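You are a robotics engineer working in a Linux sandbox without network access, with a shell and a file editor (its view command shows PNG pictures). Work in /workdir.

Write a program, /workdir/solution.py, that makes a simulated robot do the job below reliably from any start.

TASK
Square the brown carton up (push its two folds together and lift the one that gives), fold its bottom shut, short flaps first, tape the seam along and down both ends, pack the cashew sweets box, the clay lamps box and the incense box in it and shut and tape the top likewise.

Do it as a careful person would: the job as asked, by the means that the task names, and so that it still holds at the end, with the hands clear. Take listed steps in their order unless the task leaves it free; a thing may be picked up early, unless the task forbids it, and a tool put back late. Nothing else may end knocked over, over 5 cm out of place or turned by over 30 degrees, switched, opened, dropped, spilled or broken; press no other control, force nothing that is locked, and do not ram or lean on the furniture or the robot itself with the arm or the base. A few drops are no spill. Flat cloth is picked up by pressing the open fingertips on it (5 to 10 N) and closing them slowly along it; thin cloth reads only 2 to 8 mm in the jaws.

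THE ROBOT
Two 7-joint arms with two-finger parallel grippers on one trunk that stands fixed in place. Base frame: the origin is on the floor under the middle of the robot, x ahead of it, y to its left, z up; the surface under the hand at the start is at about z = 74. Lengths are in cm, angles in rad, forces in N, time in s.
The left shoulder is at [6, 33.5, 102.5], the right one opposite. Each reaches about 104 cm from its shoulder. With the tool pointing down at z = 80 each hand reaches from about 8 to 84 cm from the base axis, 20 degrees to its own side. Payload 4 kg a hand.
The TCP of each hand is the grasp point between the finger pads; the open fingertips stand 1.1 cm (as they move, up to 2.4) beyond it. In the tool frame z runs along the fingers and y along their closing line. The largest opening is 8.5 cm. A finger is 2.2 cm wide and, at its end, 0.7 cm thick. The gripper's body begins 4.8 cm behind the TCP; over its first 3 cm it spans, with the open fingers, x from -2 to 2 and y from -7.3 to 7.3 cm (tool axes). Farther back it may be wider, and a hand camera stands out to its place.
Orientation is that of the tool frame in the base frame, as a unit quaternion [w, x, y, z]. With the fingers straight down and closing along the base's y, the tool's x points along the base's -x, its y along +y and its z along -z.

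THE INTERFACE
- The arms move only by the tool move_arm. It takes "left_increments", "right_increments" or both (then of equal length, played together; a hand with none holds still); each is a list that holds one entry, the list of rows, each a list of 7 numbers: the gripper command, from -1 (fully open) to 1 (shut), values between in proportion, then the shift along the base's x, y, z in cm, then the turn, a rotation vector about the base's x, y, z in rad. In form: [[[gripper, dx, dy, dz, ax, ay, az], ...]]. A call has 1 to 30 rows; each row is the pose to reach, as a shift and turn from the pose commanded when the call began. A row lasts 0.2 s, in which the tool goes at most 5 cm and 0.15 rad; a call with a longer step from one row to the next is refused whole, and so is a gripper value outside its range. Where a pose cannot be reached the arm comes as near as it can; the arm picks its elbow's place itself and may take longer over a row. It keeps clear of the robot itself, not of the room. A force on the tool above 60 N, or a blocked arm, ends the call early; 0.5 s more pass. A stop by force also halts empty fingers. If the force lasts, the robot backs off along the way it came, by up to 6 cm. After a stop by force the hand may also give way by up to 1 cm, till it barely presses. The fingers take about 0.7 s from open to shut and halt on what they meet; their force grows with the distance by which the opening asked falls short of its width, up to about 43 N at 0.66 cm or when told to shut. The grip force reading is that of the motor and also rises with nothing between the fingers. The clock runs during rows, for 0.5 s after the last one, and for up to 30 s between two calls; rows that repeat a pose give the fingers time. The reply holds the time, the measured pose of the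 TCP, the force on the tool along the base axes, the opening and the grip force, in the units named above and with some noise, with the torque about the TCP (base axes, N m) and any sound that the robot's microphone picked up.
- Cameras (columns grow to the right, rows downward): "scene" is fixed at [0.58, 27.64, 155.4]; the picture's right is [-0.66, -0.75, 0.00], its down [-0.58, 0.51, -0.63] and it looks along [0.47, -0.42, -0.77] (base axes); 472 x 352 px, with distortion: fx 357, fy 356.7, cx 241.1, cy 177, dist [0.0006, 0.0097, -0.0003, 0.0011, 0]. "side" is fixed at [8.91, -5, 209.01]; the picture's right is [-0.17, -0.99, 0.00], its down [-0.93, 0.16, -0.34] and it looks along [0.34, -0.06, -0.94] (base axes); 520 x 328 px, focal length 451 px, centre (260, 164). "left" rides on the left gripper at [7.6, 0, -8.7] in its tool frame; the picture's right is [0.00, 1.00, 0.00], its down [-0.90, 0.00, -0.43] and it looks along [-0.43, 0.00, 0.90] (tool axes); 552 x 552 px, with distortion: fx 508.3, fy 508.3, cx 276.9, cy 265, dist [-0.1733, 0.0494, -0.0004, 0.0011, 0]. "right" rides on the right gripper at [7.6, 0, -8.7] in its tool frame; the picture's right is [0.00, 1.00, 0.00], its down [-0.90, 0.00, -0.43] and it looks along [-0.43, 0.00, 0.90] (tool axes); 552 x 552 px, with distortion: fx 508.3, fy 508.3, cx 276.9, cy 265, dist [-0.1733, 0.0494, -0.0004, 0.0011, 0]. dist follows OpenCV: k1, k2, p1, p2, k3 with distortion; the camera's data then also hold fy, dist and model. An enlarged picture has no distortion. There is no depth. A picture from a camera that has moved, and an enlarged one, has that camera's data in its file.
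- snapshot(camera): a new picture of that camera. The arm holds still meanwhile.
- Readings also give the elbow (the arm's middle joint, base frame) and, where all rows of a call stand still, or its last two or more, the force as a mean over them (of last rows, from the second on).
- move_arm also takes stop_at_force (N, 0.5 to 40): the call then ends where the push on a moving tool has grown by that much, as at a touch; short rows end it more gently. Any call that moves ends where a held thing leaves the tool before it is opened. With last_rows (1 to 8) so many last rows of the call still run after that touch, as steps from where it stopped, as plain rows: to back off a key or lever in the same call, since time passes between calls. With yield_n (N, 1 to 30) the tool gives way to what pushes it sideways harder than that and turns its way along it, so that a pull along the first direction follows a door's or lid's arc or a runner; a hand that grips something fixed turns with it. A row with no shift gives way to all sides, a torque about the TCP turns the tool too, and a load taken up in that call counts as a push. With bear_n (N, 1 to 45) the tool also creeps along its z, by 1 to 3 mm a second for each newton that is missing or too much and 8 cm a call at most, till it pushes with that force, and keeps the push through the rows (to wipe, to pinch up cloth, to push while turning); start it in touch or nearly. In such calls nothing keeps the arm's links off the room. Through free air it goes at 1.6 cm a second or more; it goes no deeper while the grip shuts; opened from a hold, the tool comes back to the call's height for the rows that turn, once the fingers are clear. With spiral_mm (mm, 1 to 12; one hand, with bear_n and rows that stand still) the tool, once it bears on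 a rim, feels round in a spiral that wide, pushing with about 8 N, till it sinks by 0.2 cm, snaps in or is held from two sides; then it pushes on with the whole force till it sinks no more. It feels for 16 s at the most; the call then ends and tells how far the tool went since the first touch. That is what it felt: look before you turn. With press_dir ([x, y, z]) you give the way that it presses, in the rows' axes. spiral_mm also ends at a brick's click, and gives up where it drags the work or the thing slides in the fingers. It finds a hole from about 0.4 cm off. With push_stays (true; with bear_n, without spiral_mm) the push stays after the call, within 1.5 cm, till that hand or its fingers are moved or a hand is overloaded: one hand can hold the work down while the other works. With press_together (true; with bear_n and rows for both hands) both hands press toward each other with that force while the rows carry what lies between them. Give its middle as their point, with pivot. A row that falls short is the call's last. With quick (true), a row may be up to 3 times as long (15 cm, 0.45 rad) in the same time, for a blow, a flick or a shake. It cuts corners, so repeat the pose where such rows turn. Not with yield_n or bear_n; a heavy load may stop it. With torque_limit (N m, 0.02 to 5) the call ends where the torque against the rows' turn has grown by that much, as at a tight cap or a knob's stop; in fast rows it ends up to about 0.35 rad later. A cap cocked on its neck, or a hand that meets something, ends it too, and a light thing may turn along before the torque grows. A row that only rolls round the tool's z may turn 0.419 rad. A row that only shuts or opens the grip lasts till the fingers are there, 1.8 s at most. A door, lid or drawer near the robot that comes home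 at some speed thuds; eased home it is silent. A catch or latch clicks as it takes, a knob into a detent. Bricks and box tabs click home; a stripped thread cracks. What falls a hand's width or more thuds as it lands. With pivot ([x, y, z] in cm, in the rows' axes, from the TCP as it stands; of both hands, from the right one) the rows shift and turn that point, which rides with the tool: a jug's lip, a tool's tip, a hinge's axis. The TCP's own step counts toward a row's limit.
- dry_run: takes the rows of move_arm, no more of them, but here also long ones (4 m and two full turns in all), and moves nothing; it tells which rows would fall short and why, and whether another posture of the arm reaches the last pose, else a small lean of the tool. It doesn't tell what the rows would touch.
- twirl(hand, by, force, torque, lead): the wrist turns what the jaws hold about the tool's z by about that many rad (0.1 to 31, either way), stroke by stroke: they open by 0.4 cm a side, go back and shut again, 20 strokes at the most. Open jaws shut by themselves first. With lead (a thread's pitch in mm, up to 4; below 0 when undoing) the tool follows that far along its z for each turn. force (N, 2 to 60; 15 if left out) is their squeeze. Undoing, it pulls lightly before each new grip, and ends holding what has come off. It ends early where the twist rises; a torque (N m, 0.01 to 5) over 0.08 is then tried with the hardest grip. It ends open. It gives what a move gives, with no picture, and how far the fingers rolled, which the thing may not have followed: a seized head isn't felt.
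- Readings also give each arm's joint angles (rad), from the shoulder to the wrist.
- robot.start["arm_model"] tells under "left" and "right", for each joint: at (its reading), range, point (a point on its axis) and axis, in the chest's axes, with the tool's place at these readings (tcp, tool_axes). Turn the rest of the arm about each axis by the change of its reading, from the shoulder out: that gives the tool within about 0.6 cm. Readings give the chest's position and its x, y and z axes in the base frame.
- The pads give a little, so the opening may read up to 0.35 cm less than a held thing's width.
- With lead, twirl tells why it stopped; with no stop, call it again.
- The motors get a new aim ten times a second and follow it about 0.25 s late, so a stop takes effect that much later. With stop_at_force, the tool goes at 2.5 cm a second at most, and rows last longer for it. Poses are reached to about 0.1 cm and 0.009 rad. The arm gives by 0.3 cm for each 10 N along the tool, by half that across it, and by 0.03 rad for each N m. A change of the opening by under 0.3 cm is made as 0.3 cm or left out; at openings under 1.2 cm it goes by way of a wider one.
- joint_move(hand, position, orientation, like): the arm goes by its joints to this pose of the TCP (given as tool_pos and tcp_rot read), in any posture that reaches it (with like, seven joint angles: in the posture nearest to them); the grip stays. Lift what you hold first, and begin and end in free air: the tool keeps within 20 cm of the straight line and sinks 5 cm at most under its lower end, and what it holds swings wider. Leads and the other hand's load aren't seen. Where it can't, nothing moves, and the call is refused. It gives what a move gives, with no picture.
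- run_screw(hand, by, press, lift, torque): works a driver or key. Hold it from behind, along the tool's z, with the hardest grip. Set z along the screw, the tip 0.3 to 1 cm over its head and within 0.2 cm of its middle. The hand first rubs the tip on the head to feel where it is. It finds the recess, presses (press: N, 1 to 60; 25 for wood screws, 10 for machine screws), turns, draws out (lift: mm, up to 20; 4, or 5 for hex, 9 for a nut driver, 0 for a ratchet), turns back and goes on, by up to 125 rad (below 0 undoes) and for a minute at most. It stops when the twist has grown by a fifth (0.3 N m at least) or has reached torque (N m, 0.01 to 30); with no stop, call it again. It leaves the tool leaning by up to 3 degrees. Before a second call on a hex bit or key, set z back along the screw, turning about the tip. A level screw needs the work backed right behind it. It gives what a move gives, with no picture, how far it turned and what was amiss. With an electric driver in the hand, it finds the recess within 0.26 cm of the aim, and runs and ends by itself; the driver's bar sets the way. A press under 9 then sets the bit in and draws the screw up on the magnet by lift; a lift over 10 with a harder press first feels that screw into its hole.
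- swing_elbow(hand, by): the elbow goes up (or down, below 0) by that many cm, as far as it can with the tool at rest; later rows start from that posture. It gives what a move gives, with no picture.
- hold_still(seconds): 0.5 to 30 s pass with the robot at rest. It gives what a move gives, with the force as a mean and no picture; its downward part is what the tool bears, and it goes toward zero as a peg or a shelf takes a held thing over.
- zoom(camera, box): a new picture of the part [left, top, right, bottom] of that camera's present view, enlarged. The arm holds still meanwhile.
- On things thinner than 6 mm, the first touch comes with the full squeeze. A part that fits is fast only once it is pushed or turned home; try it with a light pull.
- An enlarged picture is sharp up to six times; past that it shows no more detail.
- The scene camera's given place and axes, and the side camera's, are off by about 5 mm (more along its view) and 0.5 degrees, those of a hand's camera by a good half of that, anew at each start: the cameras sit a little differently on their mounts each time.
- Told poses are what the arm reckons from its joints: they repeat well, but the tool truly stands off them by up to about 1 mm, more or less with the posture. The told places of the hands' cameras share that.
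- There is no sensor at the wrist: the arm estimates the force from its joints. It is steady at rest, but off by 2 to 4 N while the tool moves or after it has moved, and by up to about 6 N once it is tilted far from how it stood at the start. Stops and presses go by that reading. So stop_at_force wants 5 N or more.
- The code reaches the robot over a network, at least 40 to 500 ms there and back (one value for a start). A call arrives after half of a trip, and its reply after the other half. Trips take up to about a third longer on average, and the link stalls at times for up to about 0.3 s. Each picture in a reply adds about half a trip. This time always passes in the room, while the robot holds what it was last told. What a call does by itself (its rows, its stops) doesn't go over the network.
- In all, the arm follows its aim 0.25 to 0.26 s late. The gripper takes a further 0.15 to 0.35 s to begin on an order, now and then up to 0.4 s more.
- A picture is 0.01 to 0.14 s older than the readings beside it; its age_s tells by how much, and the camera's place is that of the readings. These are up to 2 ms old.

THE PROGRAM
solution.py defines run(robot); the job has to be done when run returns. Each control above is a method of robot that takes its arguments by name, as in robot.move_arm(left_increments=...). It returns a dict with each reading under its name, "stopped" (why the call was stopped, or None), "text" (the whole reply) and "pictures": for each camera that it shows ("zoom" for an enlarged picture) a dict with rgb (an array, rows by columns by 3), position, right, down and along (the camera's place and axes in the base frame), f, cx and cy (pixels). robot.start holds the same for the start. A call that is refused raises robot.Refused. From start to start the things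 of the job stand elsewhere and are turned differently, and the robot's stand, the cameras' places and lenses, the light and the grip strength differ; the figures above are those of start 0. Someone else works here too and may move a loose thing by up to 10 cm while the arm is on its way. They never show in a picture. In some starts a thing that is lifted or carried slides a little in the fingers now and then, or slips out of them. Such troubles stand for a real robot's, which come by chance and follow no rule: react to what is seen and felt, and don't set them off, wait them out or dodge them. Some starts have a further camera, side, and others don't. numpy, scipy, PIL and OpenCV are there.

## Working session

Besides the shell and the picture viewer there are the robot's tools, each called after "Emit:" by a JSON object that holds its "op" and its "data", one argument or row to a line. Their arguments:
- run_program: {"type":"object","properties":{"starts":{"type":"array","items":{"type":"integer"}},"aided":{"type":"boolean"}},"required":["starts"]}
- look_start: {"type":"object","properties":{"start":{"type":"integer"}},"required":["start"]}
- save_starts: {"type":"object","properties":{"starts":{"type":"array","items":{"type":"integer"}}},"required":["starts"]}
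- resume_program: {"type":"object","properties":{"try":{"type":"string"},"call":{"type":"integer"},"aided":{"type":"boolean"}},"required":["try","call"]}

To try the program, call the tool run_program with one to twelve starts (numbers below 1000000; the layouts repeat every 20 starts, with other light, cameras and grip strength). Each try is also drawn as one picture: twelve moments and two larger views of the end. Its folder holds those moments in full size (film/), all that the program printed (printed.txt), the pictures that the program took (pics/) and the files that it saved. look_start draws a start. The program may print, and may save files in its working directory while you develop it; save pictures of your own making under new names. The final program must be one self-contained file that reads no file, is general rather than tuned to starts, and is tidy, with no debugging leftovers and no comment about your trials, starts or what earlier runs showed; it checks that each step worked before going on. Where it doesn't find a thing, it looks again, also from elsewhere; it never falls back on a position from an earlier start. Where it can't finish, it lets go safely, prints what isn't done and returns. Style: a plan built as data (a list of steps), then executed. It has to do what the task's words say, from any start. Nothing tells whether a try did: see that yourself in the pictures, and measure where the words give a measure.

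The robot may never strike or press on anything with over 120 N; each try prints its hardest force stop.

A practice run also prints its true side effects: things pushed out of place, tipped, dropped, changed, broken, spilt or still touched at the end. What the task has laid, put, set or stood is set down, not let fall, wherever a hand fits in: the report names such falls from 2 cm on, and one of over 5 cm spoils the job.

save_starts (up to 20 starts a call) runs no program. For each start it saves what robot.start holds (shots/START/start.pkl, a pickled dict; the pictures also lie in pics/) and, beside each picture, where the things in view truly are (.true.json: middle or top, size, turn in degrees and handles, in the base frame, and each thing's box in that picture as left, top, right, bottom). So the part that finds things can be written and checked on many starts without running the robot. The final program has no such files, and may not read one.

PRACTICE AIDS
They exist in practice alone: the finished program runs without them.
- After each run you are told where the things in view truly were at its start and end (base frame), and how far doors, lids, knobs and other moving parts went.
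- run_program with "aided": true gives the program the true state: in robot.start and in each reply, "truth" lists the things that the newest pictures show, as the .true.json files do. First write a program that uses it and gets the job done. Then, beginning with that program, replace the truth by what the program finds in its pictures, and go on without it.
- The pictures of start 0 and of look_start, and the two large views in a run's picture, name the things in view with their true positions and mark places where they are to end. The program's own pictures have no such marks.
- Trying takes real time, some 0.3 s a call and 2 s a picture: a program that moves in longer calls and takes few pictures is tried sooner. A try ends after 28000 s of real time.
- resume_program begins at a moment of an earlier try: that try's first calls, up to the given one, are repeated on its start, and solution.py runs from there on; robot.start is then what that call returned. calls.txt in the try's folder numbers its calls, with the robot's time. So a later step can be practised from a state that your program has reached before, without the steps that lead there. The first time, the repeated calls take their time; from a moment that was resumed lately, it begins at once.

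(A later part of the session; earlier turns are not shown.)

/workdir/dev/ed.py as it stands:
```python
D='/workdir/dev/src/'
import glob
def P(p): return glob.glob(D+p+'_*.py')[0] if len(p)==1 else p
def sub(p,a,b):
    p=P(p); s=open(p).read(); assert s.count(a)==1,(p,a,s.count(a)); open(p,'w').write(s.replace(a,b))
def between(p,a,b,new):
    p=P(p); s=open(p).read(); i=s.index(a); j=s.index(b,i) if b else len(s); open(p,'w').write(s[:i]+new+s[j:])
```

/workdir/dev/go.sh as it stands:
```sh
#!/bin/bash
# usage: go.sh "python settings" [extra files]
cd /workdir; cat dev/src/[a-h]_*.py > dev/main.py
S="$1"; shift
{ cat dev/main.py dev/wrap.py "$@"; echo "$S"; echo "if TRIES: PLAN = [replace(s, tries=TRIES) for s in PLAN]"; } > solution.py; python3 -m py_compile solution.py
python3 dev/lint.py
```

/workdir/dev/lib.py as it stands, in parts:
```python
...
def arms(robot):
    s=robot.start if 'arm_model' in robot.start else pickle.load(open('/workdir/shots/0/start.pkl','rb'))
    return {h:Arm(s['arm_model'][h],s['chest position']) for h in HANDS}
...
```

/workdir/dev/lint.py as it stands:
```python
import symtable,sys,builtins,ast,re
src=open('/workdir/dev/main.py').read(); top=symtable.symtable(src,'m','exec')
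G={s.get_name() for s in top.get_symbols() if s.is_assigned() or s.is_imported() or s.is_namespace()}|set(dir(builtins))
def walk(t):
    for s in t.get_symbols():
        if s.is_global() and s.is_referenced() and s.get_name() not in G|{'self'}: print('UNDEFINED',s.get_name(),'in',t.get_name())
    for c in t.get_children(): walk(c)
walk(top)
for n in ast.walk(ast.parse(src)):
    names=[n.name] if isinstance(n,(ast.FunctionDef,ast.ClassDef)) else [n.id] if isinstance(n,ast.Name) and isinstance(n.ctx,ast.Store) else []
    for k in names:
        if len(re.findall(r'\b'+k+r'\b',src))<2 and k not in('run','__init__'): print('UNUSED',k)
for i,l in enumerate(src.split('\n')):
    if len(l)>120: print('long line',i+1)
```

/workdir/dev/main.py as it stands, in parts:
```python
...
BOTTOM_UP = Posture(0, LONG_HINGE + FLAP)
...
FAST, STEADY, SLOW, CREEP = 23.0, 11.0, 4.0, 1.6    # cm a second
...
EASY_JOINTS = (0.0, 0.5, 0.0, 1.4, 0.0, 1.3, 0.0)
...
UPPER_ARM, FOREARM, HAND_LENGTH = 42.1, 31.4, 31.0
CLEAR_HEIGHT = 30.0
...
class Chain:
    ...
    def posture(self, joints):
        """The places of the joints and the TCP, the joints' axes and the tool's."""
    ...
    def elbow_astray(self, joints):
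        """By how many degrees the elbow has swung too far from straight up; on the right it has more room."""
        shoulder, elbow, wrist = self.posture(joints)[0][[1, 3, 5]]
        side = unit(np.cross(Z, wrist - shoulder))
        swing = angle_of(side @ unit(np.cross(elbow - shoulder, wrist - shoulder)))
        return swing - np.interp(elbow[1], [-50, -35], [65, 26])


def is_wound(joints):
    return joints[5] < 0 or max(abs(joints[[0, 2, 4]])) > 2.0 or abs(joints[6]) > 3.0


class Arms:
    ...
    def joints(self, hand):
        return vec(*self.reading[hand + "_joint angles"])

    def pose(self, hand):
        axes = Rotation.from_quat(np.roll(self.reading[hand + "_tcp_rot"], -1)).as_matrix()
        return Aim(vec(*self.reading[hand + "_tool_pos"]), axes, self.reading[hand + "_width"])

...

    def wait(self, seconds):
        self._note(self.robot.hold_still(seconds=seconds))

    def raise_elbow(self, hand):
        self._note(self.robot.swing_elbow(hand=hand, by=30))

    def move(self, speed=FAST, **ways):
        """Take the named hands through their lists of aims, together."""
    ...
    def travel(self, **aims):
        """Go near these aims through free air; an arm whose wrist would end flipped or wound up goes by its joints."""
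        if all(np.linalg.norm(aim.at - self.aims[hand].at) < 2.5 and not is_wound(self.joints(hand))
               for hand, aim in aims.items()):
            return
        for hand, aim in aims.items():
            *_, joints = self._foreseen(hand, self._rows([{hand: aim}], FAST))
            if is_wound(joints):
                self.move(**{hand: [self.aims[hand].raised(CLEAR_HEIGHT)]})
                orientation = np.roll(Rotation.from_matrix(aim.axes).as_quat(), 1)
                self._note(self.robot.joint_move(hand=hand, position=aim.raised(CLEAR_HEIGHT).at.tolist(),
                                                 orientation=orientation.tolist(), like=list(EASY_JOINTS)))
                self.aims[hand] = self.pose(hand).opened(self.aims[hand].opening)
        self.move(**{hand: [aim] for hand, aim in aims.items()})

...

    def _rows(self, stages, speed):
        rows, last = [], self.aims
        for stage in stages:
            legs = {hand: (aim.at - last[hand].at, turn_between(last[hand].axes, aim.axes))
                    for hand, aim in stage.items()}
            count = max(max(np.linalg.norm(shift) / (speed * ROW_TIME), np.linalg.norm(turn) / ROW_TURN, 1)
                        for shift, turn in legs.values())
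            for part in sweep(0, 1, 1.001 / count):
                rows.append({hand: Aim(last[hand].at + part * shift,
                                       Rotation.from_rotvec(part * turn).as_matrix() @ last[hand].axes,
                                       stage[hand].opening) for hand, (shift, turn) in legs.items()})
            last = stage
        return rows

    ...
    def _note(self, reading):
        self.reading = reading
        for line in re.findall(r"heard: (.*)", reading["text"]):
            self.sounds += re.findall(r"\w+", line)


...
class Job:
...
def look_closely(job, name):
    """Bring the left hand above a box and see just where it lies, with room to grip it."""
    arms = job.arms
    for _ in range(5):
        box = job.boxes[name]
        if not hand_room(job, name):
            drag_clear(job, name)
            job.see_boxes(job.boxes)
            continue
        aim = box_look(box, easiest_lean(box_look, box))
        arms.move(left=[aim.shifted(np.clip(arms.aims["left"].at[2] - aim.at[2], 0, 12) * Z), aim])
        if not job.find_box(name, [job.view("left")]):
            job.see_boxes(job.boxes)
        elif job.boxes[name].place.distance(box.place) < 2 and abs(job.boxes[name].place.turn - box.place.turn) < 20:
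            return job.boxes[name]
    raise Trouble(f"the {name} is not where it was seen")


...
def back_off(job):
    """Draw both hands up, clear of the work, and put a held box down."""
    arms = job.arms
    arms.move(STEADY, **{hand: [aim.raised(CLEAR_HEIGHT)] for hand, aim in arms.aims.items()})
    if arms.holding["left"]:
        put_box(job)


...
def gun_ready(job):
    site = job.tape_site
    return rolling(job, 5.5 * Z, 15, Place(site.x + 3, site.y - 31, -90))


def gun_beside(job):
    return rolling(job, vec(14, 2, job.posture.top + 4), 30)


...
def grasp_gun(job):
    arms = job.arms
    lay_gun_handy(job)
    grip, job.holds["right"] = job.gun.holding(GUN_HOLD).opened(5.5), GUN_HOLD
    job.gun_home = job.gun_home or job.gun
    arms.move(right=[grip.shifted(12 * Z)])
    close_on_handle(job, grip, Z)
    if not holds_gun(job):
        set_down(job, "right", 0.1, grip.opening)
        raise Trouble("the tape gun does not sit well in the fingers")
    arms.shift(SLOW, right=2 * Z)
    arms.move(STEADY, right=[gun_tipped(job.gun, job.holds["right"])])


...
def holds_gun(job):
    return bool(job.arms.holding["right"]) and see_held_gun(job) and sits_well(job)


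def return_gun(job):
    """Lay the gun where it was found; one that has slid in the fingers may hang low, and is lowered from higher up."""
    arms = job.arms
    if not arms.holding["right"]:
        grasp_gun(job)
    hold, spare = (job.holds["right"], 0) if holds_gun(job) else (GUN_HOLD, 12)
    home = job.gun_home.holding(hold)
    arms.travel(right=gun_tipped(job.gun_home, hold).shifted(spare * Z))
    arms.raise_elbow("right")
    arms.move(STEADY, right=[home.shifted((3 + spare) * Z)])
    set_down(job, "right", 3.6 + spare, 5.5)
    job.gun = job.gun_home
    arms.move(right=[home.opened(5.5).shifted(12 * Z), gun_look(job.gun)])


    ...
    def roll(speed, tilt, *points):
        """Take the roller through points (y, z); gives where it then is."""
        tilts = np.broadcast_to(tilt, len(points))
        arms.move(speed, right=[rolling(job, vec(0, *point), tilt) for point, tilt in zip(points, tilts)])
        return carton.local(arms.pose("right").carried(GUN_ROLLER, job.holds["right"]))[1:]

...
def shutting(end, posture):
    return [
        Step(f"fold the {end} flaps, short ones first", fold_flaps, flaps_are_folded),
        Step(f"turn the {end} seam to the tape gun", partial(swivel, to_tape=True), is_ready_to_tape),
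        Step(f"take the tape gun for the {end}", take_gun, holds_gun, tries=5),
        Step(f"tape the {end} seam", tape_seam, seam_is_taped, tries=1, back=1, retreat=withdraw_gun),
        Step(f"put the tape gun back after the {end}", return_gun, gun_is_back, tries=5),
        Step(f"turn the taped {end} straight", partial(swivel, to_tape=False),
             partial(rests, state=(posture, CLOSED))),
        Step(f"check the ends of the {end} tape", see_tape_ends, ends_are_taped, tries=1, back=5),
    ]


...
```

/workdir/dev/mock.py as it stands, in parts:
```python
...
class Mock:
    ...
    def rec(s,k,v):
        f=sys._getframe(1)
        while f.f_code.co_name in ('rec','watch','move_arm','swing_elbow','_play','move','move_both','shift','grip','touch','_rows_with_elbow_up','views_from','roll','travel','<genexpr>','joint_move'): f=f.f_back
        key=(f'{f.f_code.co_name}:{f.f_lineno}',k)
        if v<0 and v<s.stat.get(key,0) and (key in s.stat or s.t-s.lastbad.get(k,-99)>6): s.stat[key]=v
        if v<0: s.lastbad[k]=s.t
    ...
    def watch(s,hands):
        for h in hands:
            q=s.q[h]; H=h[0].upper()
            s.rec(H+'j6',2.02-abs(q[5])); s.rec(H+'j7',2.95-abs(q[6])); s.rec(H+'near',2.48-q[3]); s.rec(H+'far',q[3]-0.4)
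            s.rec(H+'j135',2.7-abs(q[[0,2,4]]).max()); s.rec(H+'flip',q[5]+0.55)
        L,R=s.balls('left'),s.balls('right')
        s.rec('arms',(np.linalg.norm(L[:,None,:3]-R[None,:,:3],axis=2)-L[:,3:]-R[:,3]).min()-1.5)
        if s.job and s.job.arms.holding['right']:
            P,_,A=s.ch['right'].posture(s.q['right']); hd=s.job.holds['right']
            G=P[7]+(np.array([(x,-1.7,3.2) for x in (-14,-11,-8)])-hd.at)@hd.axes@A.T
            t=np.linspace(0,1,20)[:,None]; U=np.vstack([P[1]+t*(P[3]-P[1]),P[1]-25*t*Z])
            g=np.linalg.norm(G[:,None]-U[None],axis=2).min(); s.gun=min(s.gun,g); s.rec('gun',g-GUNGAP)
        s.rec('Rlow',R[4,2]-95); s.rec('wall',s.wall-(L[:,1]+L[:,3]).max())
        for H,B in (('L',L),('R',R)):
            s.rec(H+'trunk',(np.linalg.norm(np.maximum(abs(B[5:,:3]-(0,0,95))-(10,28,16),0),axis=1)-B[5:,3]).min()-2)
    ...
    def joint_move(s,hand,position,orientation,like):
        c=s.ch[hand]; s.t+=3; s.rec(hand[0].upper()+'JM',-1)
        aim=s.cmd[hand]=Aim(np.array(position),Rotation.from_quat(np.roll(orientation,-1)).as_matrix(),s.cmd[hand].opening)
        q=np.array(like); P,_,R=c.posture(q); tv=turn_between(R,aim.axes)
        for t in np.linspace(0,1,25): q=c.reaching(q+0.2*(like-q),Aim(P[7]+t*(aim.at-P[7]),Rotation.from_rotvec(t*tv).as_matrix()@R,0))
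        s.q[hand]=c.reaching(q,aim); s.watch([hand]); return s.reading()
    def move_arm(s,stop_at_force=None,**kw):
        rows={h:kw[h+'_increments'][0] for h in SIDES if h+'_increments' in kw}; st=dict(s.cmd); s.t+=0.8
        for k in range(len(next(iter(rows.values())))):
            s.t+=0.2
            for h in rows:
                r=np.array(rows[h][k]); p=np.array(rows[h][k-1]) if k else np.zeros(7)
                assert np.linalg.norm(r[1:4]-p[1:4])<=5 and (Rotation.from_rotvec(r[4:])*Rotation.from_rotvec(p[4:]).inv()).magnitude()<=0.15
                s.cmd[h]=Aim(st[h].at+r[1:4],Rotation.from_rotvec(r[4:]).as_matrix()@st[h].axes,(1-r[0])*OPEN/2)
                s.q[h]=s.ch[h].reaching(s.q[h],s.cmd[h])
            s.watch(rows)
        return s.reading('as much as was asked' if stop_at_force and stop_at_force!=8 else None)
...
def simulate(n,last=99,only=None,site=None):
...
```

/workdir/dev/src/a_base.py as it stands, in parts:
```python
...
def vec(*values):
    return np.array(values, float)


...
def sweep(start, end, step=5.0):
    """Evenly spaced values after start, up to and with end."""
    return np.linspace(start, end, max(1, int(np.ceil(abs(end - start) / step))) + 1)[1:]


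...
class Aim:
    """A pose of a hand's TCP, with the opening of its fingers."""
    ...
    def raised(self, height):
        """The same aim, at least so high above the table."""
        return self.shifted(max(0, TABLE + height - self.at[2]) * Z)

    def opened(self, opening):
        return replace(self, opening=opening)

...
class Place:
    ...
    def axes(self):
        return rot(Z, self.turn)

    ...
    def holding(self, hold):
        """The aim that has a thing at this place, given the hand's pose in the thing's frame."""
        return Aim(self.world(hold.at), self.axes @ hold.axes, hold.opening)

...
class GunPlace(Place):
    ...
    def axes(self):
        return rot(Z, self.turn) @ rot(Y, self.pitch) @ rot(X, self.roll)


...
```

```bash
cd /workdir/dev; python3 - <<'E'
from ed import *
sub('c','''        """By how many degrees the elbow has swung too far from straight up; on the right it has more room."""
''','''        """By how many degrees the elbow is too far from straight up; it has more room on the right, wrist allowing."""
''')
sub('c','''        return swing - np.interp(elbow[1], [-50, -35], [65, 26])
''','''        return swing - min(np.interp(elbow[1], [-50, -35], [65, 26]), np.interp(joints[5], [0.4, 0.65], [26, 65]))
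''')
between('c','''            if is_wound(joints):
                self.move(''','''        self.move(**{hand: [aim] for''','''            if is_wound(joints):
                self._unwind(hand, aim.raised(CLEAR_HEIGHT))
''')
sub('c','''    def _rows(self, stages, speed):
''','''    def _unwind(self, hand, aim):
        self.move(**{hand: [self.aims[hand].raised(CLEAR_HEIGHT)]})
        orientation = np.roll(Rotation.from_matrix(aim.axes).as_quat(), 1)
        try:
            self._note(self.robot.joint_move(hand=hand, position=aim.at.tolist(), orientation=orientation.tolist(),
                                             like=list(EASY_JOINTS)))
            self.aims[hand] = self.pose(hand).opened(self.aims[hand].opening)
        except self.robot.Refused:
            if self.joints(hand)[5] < 0:
                self._unflip(hand)

    def _unflip(self, hand):
        """Swing a wrist that is bent backward through its straight position, high above the table."""
        aim = self.aims[hand]
        self.move(**{hand: [aim.raised(2 * CLEAR_HEIGHT + HAND_LENGTH * aim.axes[2, 2])]})
        for goal in (-0.2, 0.5):
            *inner, bend, roll = self.joints(hand)
            postures = [self.chains[hand].posture(vec(*inner, step, roll)) for step in sweep(bend, goal, 0.13)]
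            self.move(**{hand: [Aim(points[7], axes, aim.opening) for points, _, axes in postures]})

    def _rows(self, stages, speed):
''')
sub('g','''    arms = job.arms
    if arms.holding["right"]:
        arms.move(STEADY, right=[arms.aims["right"].raised(job.posture.top + 24), gun_beside(job), gun_ready(job)])
    back_off(job)
''','''    arms = job.arms
    try:
        if arms.holding["right"]:
            arms.move(STEADY, right=[arms.aims["right"].raised(job.posture.top + 24), gun_beside(job), gun_ready(job)])
    finally:
        back_off(job)
''')
sub('g','''def return_gun(job):
''','''def gun_is_ready(job):
    return job.arms.is_at("right", gun_ready(job)) and holds_gun(job)


def return_gun(job):
''')
sub('h','take_gun, holds_gun, tries=5','take_gun, gun_is_ready, tries=5')
sub('c','''        if all(np.linalg.norm(aim.at - self.aims[hand].at) < 2.5 and not is_wound(self.joints(hand))
               for hand, aim in aims.items()):
''','''        if all(self.is_at(hand, aim) for hand, aim in aims.items()):
''')
sub('c','''    def wait(self, seconds):
''','''    def is_at(self, hand, aim):
        return np.linalg.norm(aim.at - self.aims[hand].at) < 2.5 and not is_wound(self.joints(hand))

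    def wait(self, seconds):
''')
sub('mock.py',"q[5]+0.55","q[5]-0.25")
E
cd ..; grep -n "def sweep" -A5 dev/src/a_base.py; dev/go.sh ""; python3 dev/mock.py | tail -22; tail -22 dev/mock.py
```

```text
55:def sweep(start, end, step=5.0):
56-    """Evenly spaced values after start, up to and with end."""
57-    return np.linspace(start, end, max(1, int(np.ceil(abs(end - start) / step))) + 1)[1:]
58-
59-
60-DOWN = np.column_stack([X, -Y, -Z])
raise_elbow:543 Rj7-0.10@2x2 Lj7-0.10@17x4 Lj135-0.33@2x1
_unwind:588 RJM-1.00@1x7 LJM-1.00@2x4
set_down:1031 Rj7-0.52@1x3
put_box:1042 Lflip-0.19@2x1
lay_straight:1198 Rflip-0.03@19x1
lay_straight:1201 Rflip-0.01@14x1
swing_up:1247 Lflip-0.01@14x2
tumble:1294 Rj6-0.05@14x3
fold_flaps:1346 arms-0.04@15x20
swivel:1378 Lflip-0.26@12x20
swivel:1380 Lflip-0.15@5x4
swivel:1381 Lflip-0.06@15x12
close_on_handle:1459 Rj7-0.35@12x5 Rnear-0.01@12x1
close_on_handle:1460 Rj7-0.29@14x9
grasp_gun:1530 Rflip-0.99@12x2
return_gun:1569 Rflip-1.14@12x12 Rnear-0.02@12x1 Rj7-0.17@13x6
return_gun:1572 Rj135-0.03@12x1
tape_seam:1608 Rj6-0.10@19x18 arms-1.92@19x9
tape_seam:1618 Lflip-0.85@14x20
tape_seam:1625 gun-0.66@14x3
tape_seam:1632 Lflip-0.87@14x3
    def dcl(j,name): notes.append('DRAG'+name[:2]); g=free_place(j,name); dc(j,name); j.boxes[name]=replace(j.boxes[name],place=replace(g,turn=j.boxes[name].place.turn))
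    G['drag_clear']=dcl
    for k,step in enumerate(PLAN[:last+1]):
        if k and site: job.tape_site=site
        if only and k not in only:
            job.carton=job.carton if k<2 else job.site; job.posture,job.flaps=(BOTTOM_UP if k<12 else UPRIGHT),TENTED; continue
        for _ in range(step.tries):
            if k==1: before=dict(job.boxes)
            step.act(job); job.tape_laid=True
            if k==1: notes+=[f"{n[:2]}>{b.place.x:.0f},{b.place.y:.0f},{b.place.turn:.0f}" for n,b in job.boxes.items() if b.place.distance(before[n].place)>0]
            if step.worked(job): break
        else: notes.append(f'FAIL{k}')
    return R.stat,f'{R.t:.0f}s sw{R.nsw} gun{R.gun:.1f} '+' '.join(notes)
if __name__=='__main__':
    from multiprocessing import Pool
    S=[int(a) for a in sys.argv[1:] if a.isdigit()] or range(20); out={}
    for n,(st,notes) in zip(S,Pool(2).map(simulate,S)):
        if '-v' in sys.argv or 'FAIL' in notes or 'DRAG' in notes: print(n,notes)
        for k,v in st.items(): out.setdefault(k,[]).append((v,n))
    by={}
    for (w,k),l in out.items(): by.setdefault(w,[]).append(f'{k}{min(l)[0]:.2f}@{min(l)[1]}x{len(l)}')
    for w in sorted(by,key=lambda w:int(w.split(':')[1])): print(w,' '.join(by[w]))
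```

```bash
cd /workdir; grep -c "out of reach" runs/05[2-9]*/log.txt runs/06*/log.txt | grep -v ":0"; cat > dev/x2.py <<'E'
import sys
src=open('/workdir/dev/mock.py').read().replace("if __name__=='__main__':","if 0:")
exec(src)
H=sys.argv[3] if len(sys.argv)>3 else 'right'
for nm in ('move_arm','swing_elbow','joint_move'):
    def mk(nm,plain):
        def move_arm(s,**kw):
            r=plain(s,**kw); f=sys._getframe(1); names=[]
            while f: names.append(f'{f.f_code.co_name}:{f.f_lineno}'); f=f.f_back
            w=[n for n in names if n.split(':')[0] in sys.argv[2].split(',')]
            if w and s.job.posture==BOTTOM_UP and (H+'_increments' in kw or kw.get('hand')==H): print(w[0],nm[:5],s.q[H],s.cmd[H].at.round(),s.ch[H].posture(s.q[H])[0][3].round(),round(s.ch[H].elbow_astray(s.q[H])))
            return r
        return move_arm
    setattr(Mock,nm,mk(nm,getattr(Mock,nm)))
for n in sys.argv[1].split(','): print('layout',n); simulate(int(n),last=9)
E
python3 dev/x2.py 12,1 take_gun,grasp_gun,return_gun,gun_is_back
```

```text
runs/052_start27/log.txt:2
runs/053_start27/log.txt:6
runs/055_start27/log.txt:2
runs/060_start35/log.txt:6
layout 12
grasp_gun:1521 move_ [-0.59  0.16 -0.11  1.92 -0.37  0.74  0.9 ] [ 49. -47. 101.] [ 11. -37. 144.] -30
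grasp_gun:1524 move_ [-1.22  0.45 -0.48  2.44 -1.91  0.47  2.85] [ 44. -48.  89.] [ 12. -50. 141.] -25
grasp_gun:1525 move_ [-1.06  0.67 -0.28  2.49 -2.25  0.64  3.3 ] [ 44. -48.  83.] [ 18. -56. 135.] -53
grasp_gun:1525 move_ [-0.98  0.88 -0.18  2.49 -2.37  0.81  3.5 ] [ 44. -48.  77.] [ 23. -60. 129.] -56
grasp_gun:1525 move_ [-0.98  0.88 -0.18  2.49 -2.37  0.81  3.5 ] [ 44. -48.  77.] [ 23. -60. 129.] -56
grasp_gun:1529 move_ [-1.01  0.8  -0.21  2.49 -2.33  0.75  3.44] [ 44. -48.  79.] [ 22. -59. 132.] -55
grasp_gun:1530 move_ [-1.23  0.58 -0.8   2.29 -2.06 -0.05  2.84] [ 45. -48.  85.] [ 13. -54. 138.] -1
grasp_gun:1530 swing [-1.2   0.57 -0.77  2.29 -2.25 -0.04  3.03] [ 45. -48.  85.] [ 13. -54. 138.] -2
grasp_gun:1530 move_ [-1.28  0.61 -1.11  2.09 -2.38 -0.54  3.04] [ 46. -48.  89.] [ 12. -56. 137.] 8
grasp_gun:1530 swing [-1.28  0.61 -1.11  2.09 -2.38 -0.54  3.04] [ 46. -48.  89.] [ 12. -56. 137.] 8
grasp_gun:1530 move_ [-1.24  0.61 -1.15  1.98 -2.45 -0.74  3.07] [ 47. -48.  91.] [ 13. -56. 137.] 10
take_gun:1549 swing [-1.25  0.63 -1.17  1.98 -2.42 -0.75  3.05] [ 47. -48.  91.] [ 13. -56. 137.] 11
take_gun:1549 move_ [-1.42  0.5  -1.43  1.71 -2.66 -1.12  3.23] [ 47. -48. 104.] [  8. -53. 140.] 12
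take_gun:1549 joint [-0.69  0.6   0.19  1.38 -0.75  1.71 -0.48] [ 48. -49. 104.] [ 24. -49. 137.] -55
take_gun:1549 move_ [-0.69  0.65  0.19  1.46 -0.75  1.61 -0.39] [ 48. -49.  99.] [ 25. -50. 136.] -58
return_gun:1567 move_ [-0.4   0.33  0.08  2.01 -0.32  0.62  0.89] [ 47. -48.  91.] [ 18. -39. 142.] -35
return_gun:1568 swing [-0.42  0.33  0.05  2.01 -0.3   0.62  0.87] [ 47. -48.  91.] [ 18. -39. 142.] -36
return_gun:1569 move_ [-0.9   0.42 -0.38  2.24 -0.81  0.22  1.51] [ 46. -48.  86.] [ 16. -46. 141.] -16
return_gun:1569 move_ [-1.55  1.01 -1.18  2.42 -0.84 -0.44  1.88] [ 45. -48.  82.] [  6. -68. 126.] 27
return_gun:1569 swing [-0.74  0.58  0.03  2.44  1.08 -0.63 -0.18] [ 45. -48.  82.] [ 23. -49. 138.] -26
return_gun:1569 move_ [-0.79  0.74  0.09  2.5   0.98 -0.89  0.07] [ 44. -48.  80.] [ 26. -54. 133.] -24
return_gun:1570 move_ [-0.77  0.89  0.11  2.49  0.9  -0.99  0.19] [ 44. -48.  77.] [ 29. -56. 129.] -23
return_gun:1570 move_ [-0.77  0.89  0.11  2.49  0.9  -0.99  0.19] [ 44. -48.  77.] [ 29. -56. 129.] -23
return_gun:1572 move_ [-0.49  0.15  0.01  1.93  2.73 -0.74 -2.21] [ 49. -47. 101.] [ 11. -36. 144.] -26
gun_is_back:1578 move_ [-0.47  0.12  0.02  1.86  2.77 -0.84 -2.27] [ 49. -47. 104.] [ 10. -36. 144.] -26
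gun_is_back:1578 joint [-0.46  0.12  0.03  1.86 -0.37  0.84  0.87] [ 49. -47. 104.] [ 10. -36. 144.] -28
gun_is_back:1578 move_ [-0.47  0.15  0.03  1.93 -0.41  0.75  0.93] [ 49. -47. 101.] [ 11. -36. 144.] -29
layout 1
grasp_gun:1521 move_ [-0.53  0.2   0.34  1.88 -0.57  0.91  1.35] [ 44. -57. 101.] [ 13. -38. 144.] -29
grasp_gun:1524 move_ [-1.02  0.47  0.22  2.28 -1.4   0.89  2.6 ] [ 39. -58.  89.] [ 16. -50. 140.] -59
grasp_gun:1525 move_ [-1.05  0.67  0.19  2.32 -1.62  0.88  2.9 ] [ 39. -58.  83.] [ 19. -56. 135.] -59
grasp_gun:1525 move_ [-1.05  0.85  0.18  2.31 -1.77  0.92  3.11] [ 39. -58.  77.] [ 21. -61. 130.] -58
grasp_gun:1525 move_ [-1.05  0.85  0.18  2.31 -1.77  0.92  3.11] [ 39. -58.  77.] [ 21. -61. 130.] -58
grasp_gun:1529 move_ [-1.05  0.78  0.18  2.32 -1.72  0.9   3.04] [ 39. -58.  79.] [ 20. -59. 132.] -59
grasp_gun:1530 move_ [-0.4   0.38  0.48  1.97 -0.58  0.77  1.42] [ 42. -58.  91.] [ 20. -40. 141.] -28
take_gun:1549 move_ [-0.42  0.72  0.68  1.46 -0.94  1.81 -0.23] [ 48. -49.  99.] [ 31. -45. 134.] -27
return_gun:1567 move_ [-0.61  0.36  0.2   1.96 -0.44  0.72  1.28] [ 42. -58.  91.] [ 18. -42. 142.] -40
return_gun:1568 swing [-0.71  0.36  0.06  1.96 -0.37  0.7   1.21] [ 42. -58.  91.] [ 17. -43. 142.] -46
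return_gun:1569 move_ [-1.34  0.56 -0.44  2.21 -1.07  0.34  2.17] [ 40. -58.  84.] [ 10. -55. 138.] -12
return_gun:1569 move_ [-1.76  0.89 -0.76  2.29 -1.51  0.23  2.94] [ 39. -58.  80.] [ -1. -65. 129.] 7
return_gun:1570 move_ [-1.61  0.98 -0.58  2.29 -2.    0.33  3.47] [ 39. -58.  77.] [  4. -68. 126.] 3
return_gun:1570 move_ [-1.61  0.98 -0.58  2.29 -2.    0.33  3.47] [ 39. -58.  77.] [  4. -68. 126.] 3
return_gun:1572 swing [-0.77  0.94  0.57  2.32 -1.78  1.23  3.06] [ 39. -58.  77.] [ 30. -57. 127.] -40
return_gun:1572 move_ [-0.14  0.24  0.83  1.89 -0.7   0.99  1.48] [ 44. -57. 101.] [ 16. -35. 143.] -14
```

```bash
cd /workdir/dev; python3 - <<'E'
from ed import *
sub('c','''        """By how many degrees the elbow is too far from straight up; it has more room on the right, wrist allowing."""
''','''        """By how many degrees the elbow has swung too far from straight up; on the right it has more room."""
''')
sub('c','''        return swing - min(np.interp(elbow[1], [-50, -35], [65, 26]), np.interp(joints[5], [0.4, 0.65], [26, 65]))
''','''        return swing - np.interp(elbow[1], [-50, -35], [65, 26])
''')
sub('mock.py',"q[5]-0.25","q[5]+0.55")
E
cd ..; ls runs/060_start35/state*| tail -2; dev/go.sh "RESUME=('060_start35',105); LAST=11"; grep "out of reach" runs/055_start27/log.txt | cut -c1-330
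```

```text
runs/060_start35/state_136.pkl
runs/060_start35/state_154.pkl
463 901s _dropping:1879 R(57.9,-32.9,84.4)F(-1,-2,0)w5.5 | bbf=48.8 lbf=87.2 lw=89.9 rbf=87.2 C(42.3,-10.7,87.6)-146,90 ?rq(0.2,1.3,0.2,0.5,0.1,2.1,0.5)e(46,-25,113) ! right hand out of reach, approached as far as the arm can: row 5 (row 5: joint 6 at its end (1 is at the shoulder); short by 0.6 cm and 0.035 rad)
610 1197s _dropping:1879 R(52.6,-67.1,96.5)F(-1,1,2)w5.5 | bbf=48.8 fbf=49.3 ftf=1.5 lbf=87.2 lw=89.9 rbf=87.2 C(41.4,-10.0,87.6)-145,90 ?rq(-0.7,1.1,-0.1,0.3,0.0,2.1,-0.1)e(35,-56,122) ! right hand out of reach, approached as far as the arm can: row 1 (row 1: joint 6 at its end (1 is at the shoulder); short by 0.9 cm and 0.07 r
```

Emit:
{"op": "resume_program", "data": {
  "try": "060_start35",
  "call": 105,
  "aided": true
}}

```text
start 35: the program ran to its end; ended at 358 s after 69 calls; force stops 0; side effects: none; picture: runs/062_start35/film.png
truly, at the start (base frame, cm): brown carton middle [52.5, -7.5, 74.2], turned -84.0 degrees; cashew sweets box middle [39.1, 22.2, 75.7], turned 168.0 degrees; brown carton inside top [48.0, -7.9, 82.8], turned -84.0 degrees; clay lamps box middle [53.1, 11.0, 75.9], turned -10.0 degrees; incense box middle [57.8, 28.4, 75.2], turned 148.0 degrees; brown carton front bottom flap middle [43.1, -8.5, 74.2], turned to 0.0 degrees (shut 90.0, open 0.0); brown carton left bottom flap middle [43.2, -4.9, 74.9], turned to 0.0 degrees (shut 90.0, open 0.0); brown carton back bottom flap middle [45.0, -25.4, 75.2], turned to 0.0 degrees (shut 90.0, open 0.0); brown carton left wall middle [52.1, -4.0, 74.9], turned to 2.0 degrees (shut 90.0, open 0.0); brown carton back wall middle [54.3, -24.3, 75.2], turned to 178.0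 degrees (shut 90.0, open 0.0); brown carton right bottom flap middle [45.7, -28.8, 74.5], turned to -0.0 degrees (shut 90.0, open 0.0); brown carton right wall middle [54.7, -27.9, 74.5], turned to 2.0 degrees (shut 90.0, open 0.0); brown carton left top flap middle [61.0, -3.0, 74.9], turned to 0.0 degrees (shut 90.0, open 0.0); brown carton front top flap middle [61.8, -6.4, 74.2], turned to 0.0 degrees (shut 90.0, open 0.0); brown carton back top flap middle [63.6, -23.3, 75.2], turned to 0.0 degrees (shut 90.0, open 0.0); brown carton right top flap middle [63.6, -26.9, 74.5], turned to -0.0 degrees (shut 90.0, open 0.0)
truly, at the end (base frame, cm): brown carton middle [36.3, -7.2, 87.6], turned -91.0 degrees; cashew sweets box middle [42.0, 27.5, 75.7], turned 90.0 degrees; brown carton inside top [44.9, -7.3, 92.1], turned -91.0 degrees; clay lamps box middle [69.1, 38.1, 75.9], turned 0.0 degrees; incense box middle [57.8, 28.4, 75.2], turned 148.0 degrees; brown carton right bottom flap middle [44.9, -15.1, 92.3], turned to 90.0 degrees (shut 90.0, open 0.0); brown carton left bottom flap middle [45.0, 0.6, 92.3], turned to 90.0 degrees (shut 90.0, open 0.0); brown carton right wall middle [44.8, -19.5, 87.6], turned to 89.8 degrees (shut 90.0, open 0.0); brown carton left wall middle [45.1, 4.9, 87.6], turned to 89.8 degrees (shut 90.0, open 0.0); brown carton front bottom flap middle [40.6, -7.2, 92.7], turned to 90.2 degrees (shut 90.0, open 0.0); brown carton back bottom flap middle [49.3, -7.3, 92.7], turned to 90.2 degrees (shut 90.0, open 0.0); brown carton right top flap middle [44.8, -19.5, 78.7], turned to -0.0 degrees (shut 90.0, open 0.0); brown carton left top flap middle [45.1, 4.9, 78.7], turned to 0.0 degrees (shut 90.0, open 0.0); brown carton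 back wall middle [53.6, -7.4, 87.6], turned to 90.2 degrees (shut 90.0, open 0.0); red tape gun middle [49.0, -50.4, 76.9], turned 10.0 degrees; brown carton front top flap middle [36.3, -7.2, 78.3], turned to 0.4 degrees (shut 90.0, open 0.0)
truly, parts that move: brown carton front bottom flap turns from 90 (shut) to 0 (open) degrees: 0 at the start, 0 to 90.3 on the way, 90.2 at the end; brown carton left bottom flap turns from 90 (shut) to 0 (open) degrees: 0 at the start, 0 to 90 on the way, 90 at the end; brown carton back bottom flap turns from 90 (shut) to 0 (open) degrees: 0 at the start, -1.4 to 90.3 on the way, 90.2 at the end; brown carton left wall turns from 90 (shut) to 0 (open) degrees: 2 at the start, 2 to 134 on the way, 89.8 at the end; brown carton back wall turns from 90 (shut) to 0 (open) degrees: 178 at the start, 46 to 178 on the way, 90.2 at the end; brown carton right bottom flap turns from 90 (shut) to 0 (open) degrees: -0 at the start, -0 to 97.6 on the way, 90 at the end; brown carton right wall turns from 90 (shut) to 0 (open) degrees: 2 at the start, 2 to 134 on the way, 89.8 at the end; brown carton left top flap turns from 90 (shut) to 0 (open) degrees: 0 at the start, 0 to 0 on the way, 0 at the end
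done to step 11, call 173, 357.6 s
```

```bash
cd /workdir; sed -n '/== 7 /,/== 8 /p' runs/062_start35/log.txt | sed 's/| [a-z]*=[^?!]*/| /' | grep -v "fit\|pic" | cut -c1-170 | tail -14
```

```text
   seen held gun True (-4.8,-1.7,3.3) 43.2
   HELD rtg (3.3,-1.7,3.7) 0
113 226s raise_elbow:543 R(44.4,-53.0,77.2)F(-1,-1,1)w2.2 | ?rq(-1.1,0.9,-0.1,2.4,1.0,-0.7,0.1)e(21,-61,130)
114 228s grasp_gun:1529 R(44.3,-53.0,79.2)F(-1,1,-4)w2.2 | ?rq(-1.1,0.8,-0.2,2.4,1.1,-0.7,0.1)e(20,-59,132)
115 231s grasp_gun:1530 R(46.8,-52.6,90.6)F(-1,1,-3)w2.2 | 
116 232s _unwind:585 R(46.8,-52.6,104.0)F(0,2,-4)w2.2 | 
   REFUSED joint_move _unwind:588 it found no way there; nothing moved
117 233s _unflip:598 R(46.8,-52.6,104.0)F(0,2,-4)w2.2 | 
118 236s _unflip:602 R(61.7,-70.2,119.8)F(-1,-0,-4)w2.2 | 
119 238s _unflip:602 R(59.4,-77.0,140.1)F(-1,-2,-4)w2.2 | 
120 245s travel:562 R(48.3,-49.3,98.7)F(-2,-0,-3)w2.2 | 
   seen held gun True (-4.8,-1.7,3.3) 44.4
   done 7 at call 121
== 8 tape the bottom seam
```

```bash
cd /workdir/dev; python3 - <<'E'
from ed import *
sub('g','''    job.gun_home = job.gun_home or job.gun
    arms.move(''','''    job.gun_home = job.gun_home or job.gun
    arms.raise_elbow("right")
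    arms.move(''')
E
cat src/f_carton.py
```

```text
# ---------------------------------------------------------------- the carton

SQUEEZE, PINCH = 18.0, 0.4
OVERFOLD = 131.0      # the walls spring back to square from about here


def flat_site(job):
    return Place(job.site.x, job.site.y + END - FOLD)


def lay_straight(job):
    """Slide the flat carton to the work site under two fingertips."""
    arms = job.arms
    job.see_flat_carton()
    start = job.carton
    goal = replace(flat_site(job), turn=start.turn - np.clip(start.turn, -90, 90))
    spot = 10 * rot(Z, -(start.turn + goal.turn) / 2) @ Y

    def on(place, side, height):
        return Place(*place.world(side * spot)[:2]).aim(height * Z, rot(X, -side * 15) @ DOWN)

    arms.move_both(FAST, lambda side: [on(start, side, 10), on(start, side, 2.2)])
    for hand in SIDES:
        if not arms.touch(**{hand: -2.5 * Z}):
            raise Trouble("the fingertips do not meet the flat carton")
    heights = {side: arms.pose(hand).tip[2] - TABLE - 7 / DOWN_STIFFNESS for hand, side in SIDES.items()}
    arms.move_both(STEADY / 2, lambda side: [on(place, side, heights[side])
                                             for place in [start, start] + start.way_to(goal) + [goal]])
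    arms.move_both(STEADY, lambda side: [on(goal, side, 6)])
    job.carton = goal


def lies_straight(job):
    job.see_flat_carton()
    return job.carton.distance(flat_site(job)) < 1.8 and abs(job.carton.turn) < 4


def square_up(job):
    """Push the two folds together, lift the right one and swing it over past square."""
    arms, flat = job.arms, job.carton
    leftward = flat.axes[:, 1]
    arms.move_both(FAST, lambda side: [flat.aim(vec(0, side * (FOLD + 1.7), height), DOWN) for height in (12, 1.8)])
    for hand in SIDES:
        if not arms.touch(**{hand: -2.6 * Z}) or arms.pose(hand).tip[2] > TABLE + 0.3:
            raise Trouble("the fingertips do not reach the table beside the folds")
    arms.shift(SLOW, left=-0.2 * Z, right=0.3 * Z + leftward)
    for _ in range(6):
        missing = SQUEEZE + arms.force("right") @ leftward
        if missing < 3:
            break
        arms.shift(CREEP, right=missing / SIDE_STIFFNESS * leftward)
    else:
        raise Trouble("the folds are not between the hands")
    holds = {hand: (flat.local(arms.pose(hand).tip), flat.local(arms.aims[hand].tip)) for hand in SIDES}

    def eased(hand, angle, preload):
        measured, aimed = holds[hand]
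        return aimed + np.interp(angle, [24, 40], [0, 1]) * (measured + preload - aimed)

    def pushing(angle):
        """The right fingers lean out at first, since the fold gives to a push on its lower edge."""
        preload = vec(0, np.interp(angle, [90, 115], [0.45, 0.15]), np.interp(angle, [50, 100], [-0.1, -0.45]))
        swing = END_WALL * (rot(X, -angle) - rot(X, -2)) @ -Y
        lean, contact = rot(X, np.interp(angle, [5, 16, 24, 50], [0, 30, 30, 0])), vec(0, 0.7, 0.4)
        return flat.aim(eased("right", angle, preload) + swing + contact - lean @ contact, lean @ DOWN)

    def stopping(angle, away=np.zeros(3)):
        share = np.interp(angle, [32, 76], [0, 1])
        lean = rot(Z, -share * np.interp(flat.x, [38, 48], [25, 0])) @ rot(X, -50 * share)
        return flat.aim(eased("left", angle, -0.35 * Y) + 0.6 * share * Z + away, lean @ DOWN)

    def swing_up(speed, angles):
        arms.move(speed, left=[stopping(angle) for angle in angles], right=[pushing(angle) for angle in angles])

    swing_up(SLOW, sweep(2, 40, 1.5))
    if not 1 < -arms.force("right") @ leftward < SQUEEZE + 3:
        raise Trouble("the right fold does not give")
    swing_up(STEADY, sweep(40, 100, 4))
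    arms.move(left=[stopping(70, 3 * Y + Z), stopping(50, 9 * Y + 10 * Z), stopping(35, 14 * Y + 22 * Z)])
    arms.move(STEADY, right=[pushing(angle) for angle in sweep(100, OVERFOLD, 3)])
    arms.wait(8)
    arms.move(STEADY, right=[pushing(angle).shifted(np.interp(angle, [110, OVERFOLD], [0.8, 0]) * Z)
                             for angle in sweep(OVERFOLD, 70, 4)])
    arms.shift(FAST, right=8 * Z - 3 * leftward)
    job.carton = Place(*flat.world((FOLD - END) * Y)[:2], flat.turn)


def is_square(job):
    job.see_carton((TUBE, UNFOLDED))
    return abs(job.skew) < 8


def clamp(job, hold, leftward):
    """Bring both hands in on two opposite walls; hold(side, gap) gives their aims. Gives the gap reached."""
    arms, gap = job.arms, -0.5
    for _ in range(3):
        arms.move_both(SLOW, lambda side: [hold(side, gap)])
        if abs(arms.squeeze(leftward) - 10) < 3:
            return gap
        gap -= (10 - arms.squeeze(leftward)) / SIDE_STIFFNESS
    raise Trouble("the carton is not between the hands")


def tumble(job, posture, way):
    """Hold the carton by its short walls and roll it a quarter turn, away from the robot or toward it."""
    arms, start = job.arms, job.carton
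    back = np.interp(start.x, [38, 51], [-15, -50])
    first = back if way > 0 else back + 90
    offset = 1.3 * X if posture == UPRIGHT else np.zeros(3)

    def hold(side, gap, height=job.posture.waist, angle=0.0, pitch=None):
        share, pitch = angle / 90, pitch or first + way * angle
        place = Place(*((1 - share) * vec(start.x, start.y, start.turn) + share * vec(job.site.x, job.site.y, 0)))
        tip = rot(Y, way * angle) @ offset + vec(0, side * (END + 0.7 + gap), height)
        return place.aim(tip, rot(Y, pitch) @ outward(side, 55), 4.0)

    arms.move_both(FAST, lambda side: [hold(side, 6, 26, 0, 10), hold(side, 2)])
    gap = clamp(job, hold, start.axes[:, 1])
    high = np.hypot(TUBE.depth, TUBE.waist) + 1.2
    arms.move_both(STEADY, lambda side: [hold(side, gap, high, angle) for angle in [0, *sweep(0, 90, 6)]]
                   + [hold(side, gap, posture.waist + 1.0, 90)])
    arms.touch(5.0, left=-1.8 * Z, right=-1.8 * Z)
    arms.shift(SLOW, left=2 * Y, right=-2 * Y)
    arms.move_both(FAST, lambda side: [hold(side, 6, 26, 90, 10)])
    job.carton = job.site


def rests(job, state):
    job.see_carton(state)
    return (job.posture, job.flaps) == state and job.carton.distance(job.site) < 6 and abs(job.carton.turn) < 12


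def press_down(job, aim, force):
    """Bring the left fingertips down on the carton's top and bear on it."""
    arms = job.arms
    arms.move(SLOW, left=[aim.shifted(-0.3 * Z)])
    for _ in range(6):
        missing = force - arms.force("left")[2]
        if abs(missing) < 4:
            return
        arms.shift(CREEP, left=-missing / DOWN_STIFFNESS * Z)
    raise Trouble("the left hand finds no top to bear on")


def fold_flaps(job):
    """Fold both short flaps, keep them down with the left hand, then fold and crease the long ones."""
    arms, carton = job.arms, job.carton

    def on_flap(out, fold, radius, off):
        along, face = flap_axes(out, fold)
        return job.posture.waist * Z + hinge(out) + radius * along + off * face

    def straddling(fold, radius=6.0, away=np.zeros(3)):
        tip = on_flap(Y, fold, radius, 0.3) + vec(-1.5, -OPEN / 2, 0) + away
        return carton.aim(tip, rot(Y, -13) @ DOWN, OPEN)

    def pushing(side, out, fold, away=np.zeros(3)):
        axes = outward(side, 32)
        off = CARD / 2 + abs(flap_axes(out, fold)[1] @ axes[:, :2]) @ (0.95, 0.7)
        tip = on_flap(out, fold, 6.5, off) + (3.5 * side - 5.5) * Y if out[0] else on_flap(out, fold, 5.5, off)
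        return carton.aim(tip + away, axes)

    def pinching(fold, opening, back=0.0):
        """A push on one long flap alone would shift the carton, so the first is turned by its edge."""
        axes = rot(Y, -fold) @ outward(-1, 72)
        return carton.aim(on_flap(X, fold, 5.4, 0) - (END - 3.4) * Y - back * axes[:, 2], axes, opening)

    edge = END - OPEN / 2
    arms.move(left=[straddling(0, away=3 * Y + 8 * Z), straddling(0, away=2 * Y)],
              right=[pushing(-1, -Y, 0, 8 * Z - 5 * Y), pushing(-1, -Y, 0, -2 * Y)])
    folds = [0, *sweep(0, 88, 7)]
    arms.move(STEADY, left=[straddling(fold) for fold in folds] + [straddling(88), straddling(88, edge)],
              right=[pushing(-1, -Y, fold) for fold in folds + [100]])
    arms.move(SLOW, left=[straddling(95, edge)])
    arms.move(right=[pushing(-1, -Y, 100, 6 * Z - 9 * Y), pinching(0, 4, 7), pinching(0, 4)])
    arms.grip("right", PINCH)
    arms.move(STEADY, right=[pinching(fold, PINCH) for fold in sweep(0, 68, 4)])
    arms.move(STEADY, left=[straddling(95, edge, vec(-1.5, 0, 6))])
    arms.move(left=[straddling(95, edge, vec(-2, 0, 12)), pushing(1, -X, 0, 6 * Z - 2 * X), pushing(1, -X, 0, -2 * X)])
    arms.move(STEADY, left=[pushing(1, -X, fold) for fold in [0, *sweep(0, 88, 6)]])
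    press_down(job, pushing(1, -X, 90), 14)
    arms.move(STEADY, right=[pinching(fold, 2) for fold in sweep(68, 35)] + [pinching(35, 2, 6)])
    arms.move(right=[pushing(-1, X, 20, vec(2, -6, 2)), pushing(-1, X, 20, X)])
    arms.move(STEADY, right=[pushing(-1, X, fold) for fold in sweep(20, 92, 6)])
    arms.wait(4)
    arms.move_both(STEADY, lambda side: [pushing(side, -side * X, fold) for fold in sweep(90, 30, 10)]
                   + [pushing(side, -side * X, 30, 5 * Z + side * 3 * Y)])


def flaps_are_folded(job):
    job.see_carton((job.posture, TENTED))
    return min(job.folds) > 30


def swivel(job, to_tape):
    """Hold the carton by its long walls and turn it to the taping site, or back to the work site."""
    arms, start = job.arms, job.carton
    goal = job.tape_site if to_tape else job.site

    def hold(side, gap, lift=0.0, place=start):
        tip = vec(-side * (FLANK + 1.15 + gap), 0, job.posture.waist + 1.0 + lift)
        return place.aim(tip, rot(Y, -side * 12) @ rot(X, -side * 20) @ DOWN, 6.0)

    arms.move_both(FAST, lambda side: [hold(side, 2.5, 14), hold(side, 2)])
    gap = clamp(job, hold, -start.axes[:, 0])
    arms.move_both(STEADY, lambda side: [hold(side, gap, 0.9, place) for place in [start] + start.way_to(goal)])
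    arms.move_both(SLOW, lambda side: [hold(side, gap, 0, goal)] * 2 + [hold(side, 2, 0, goal)])
    arms.move_both(FAST, lambda side: [hold(side, 2.5, 14, goal)])
    job.carton = goal


def is_ready_to_tape(job):
    return flaps_are_folded(job) and job.carton.distance(job.tape_site) < 2.5 \
        and abs(job.carton.turn - job.tape_site.turn) < 5
```

```bash
cd /workdir; dev/go.sh ""
```

```text
(no output)
```

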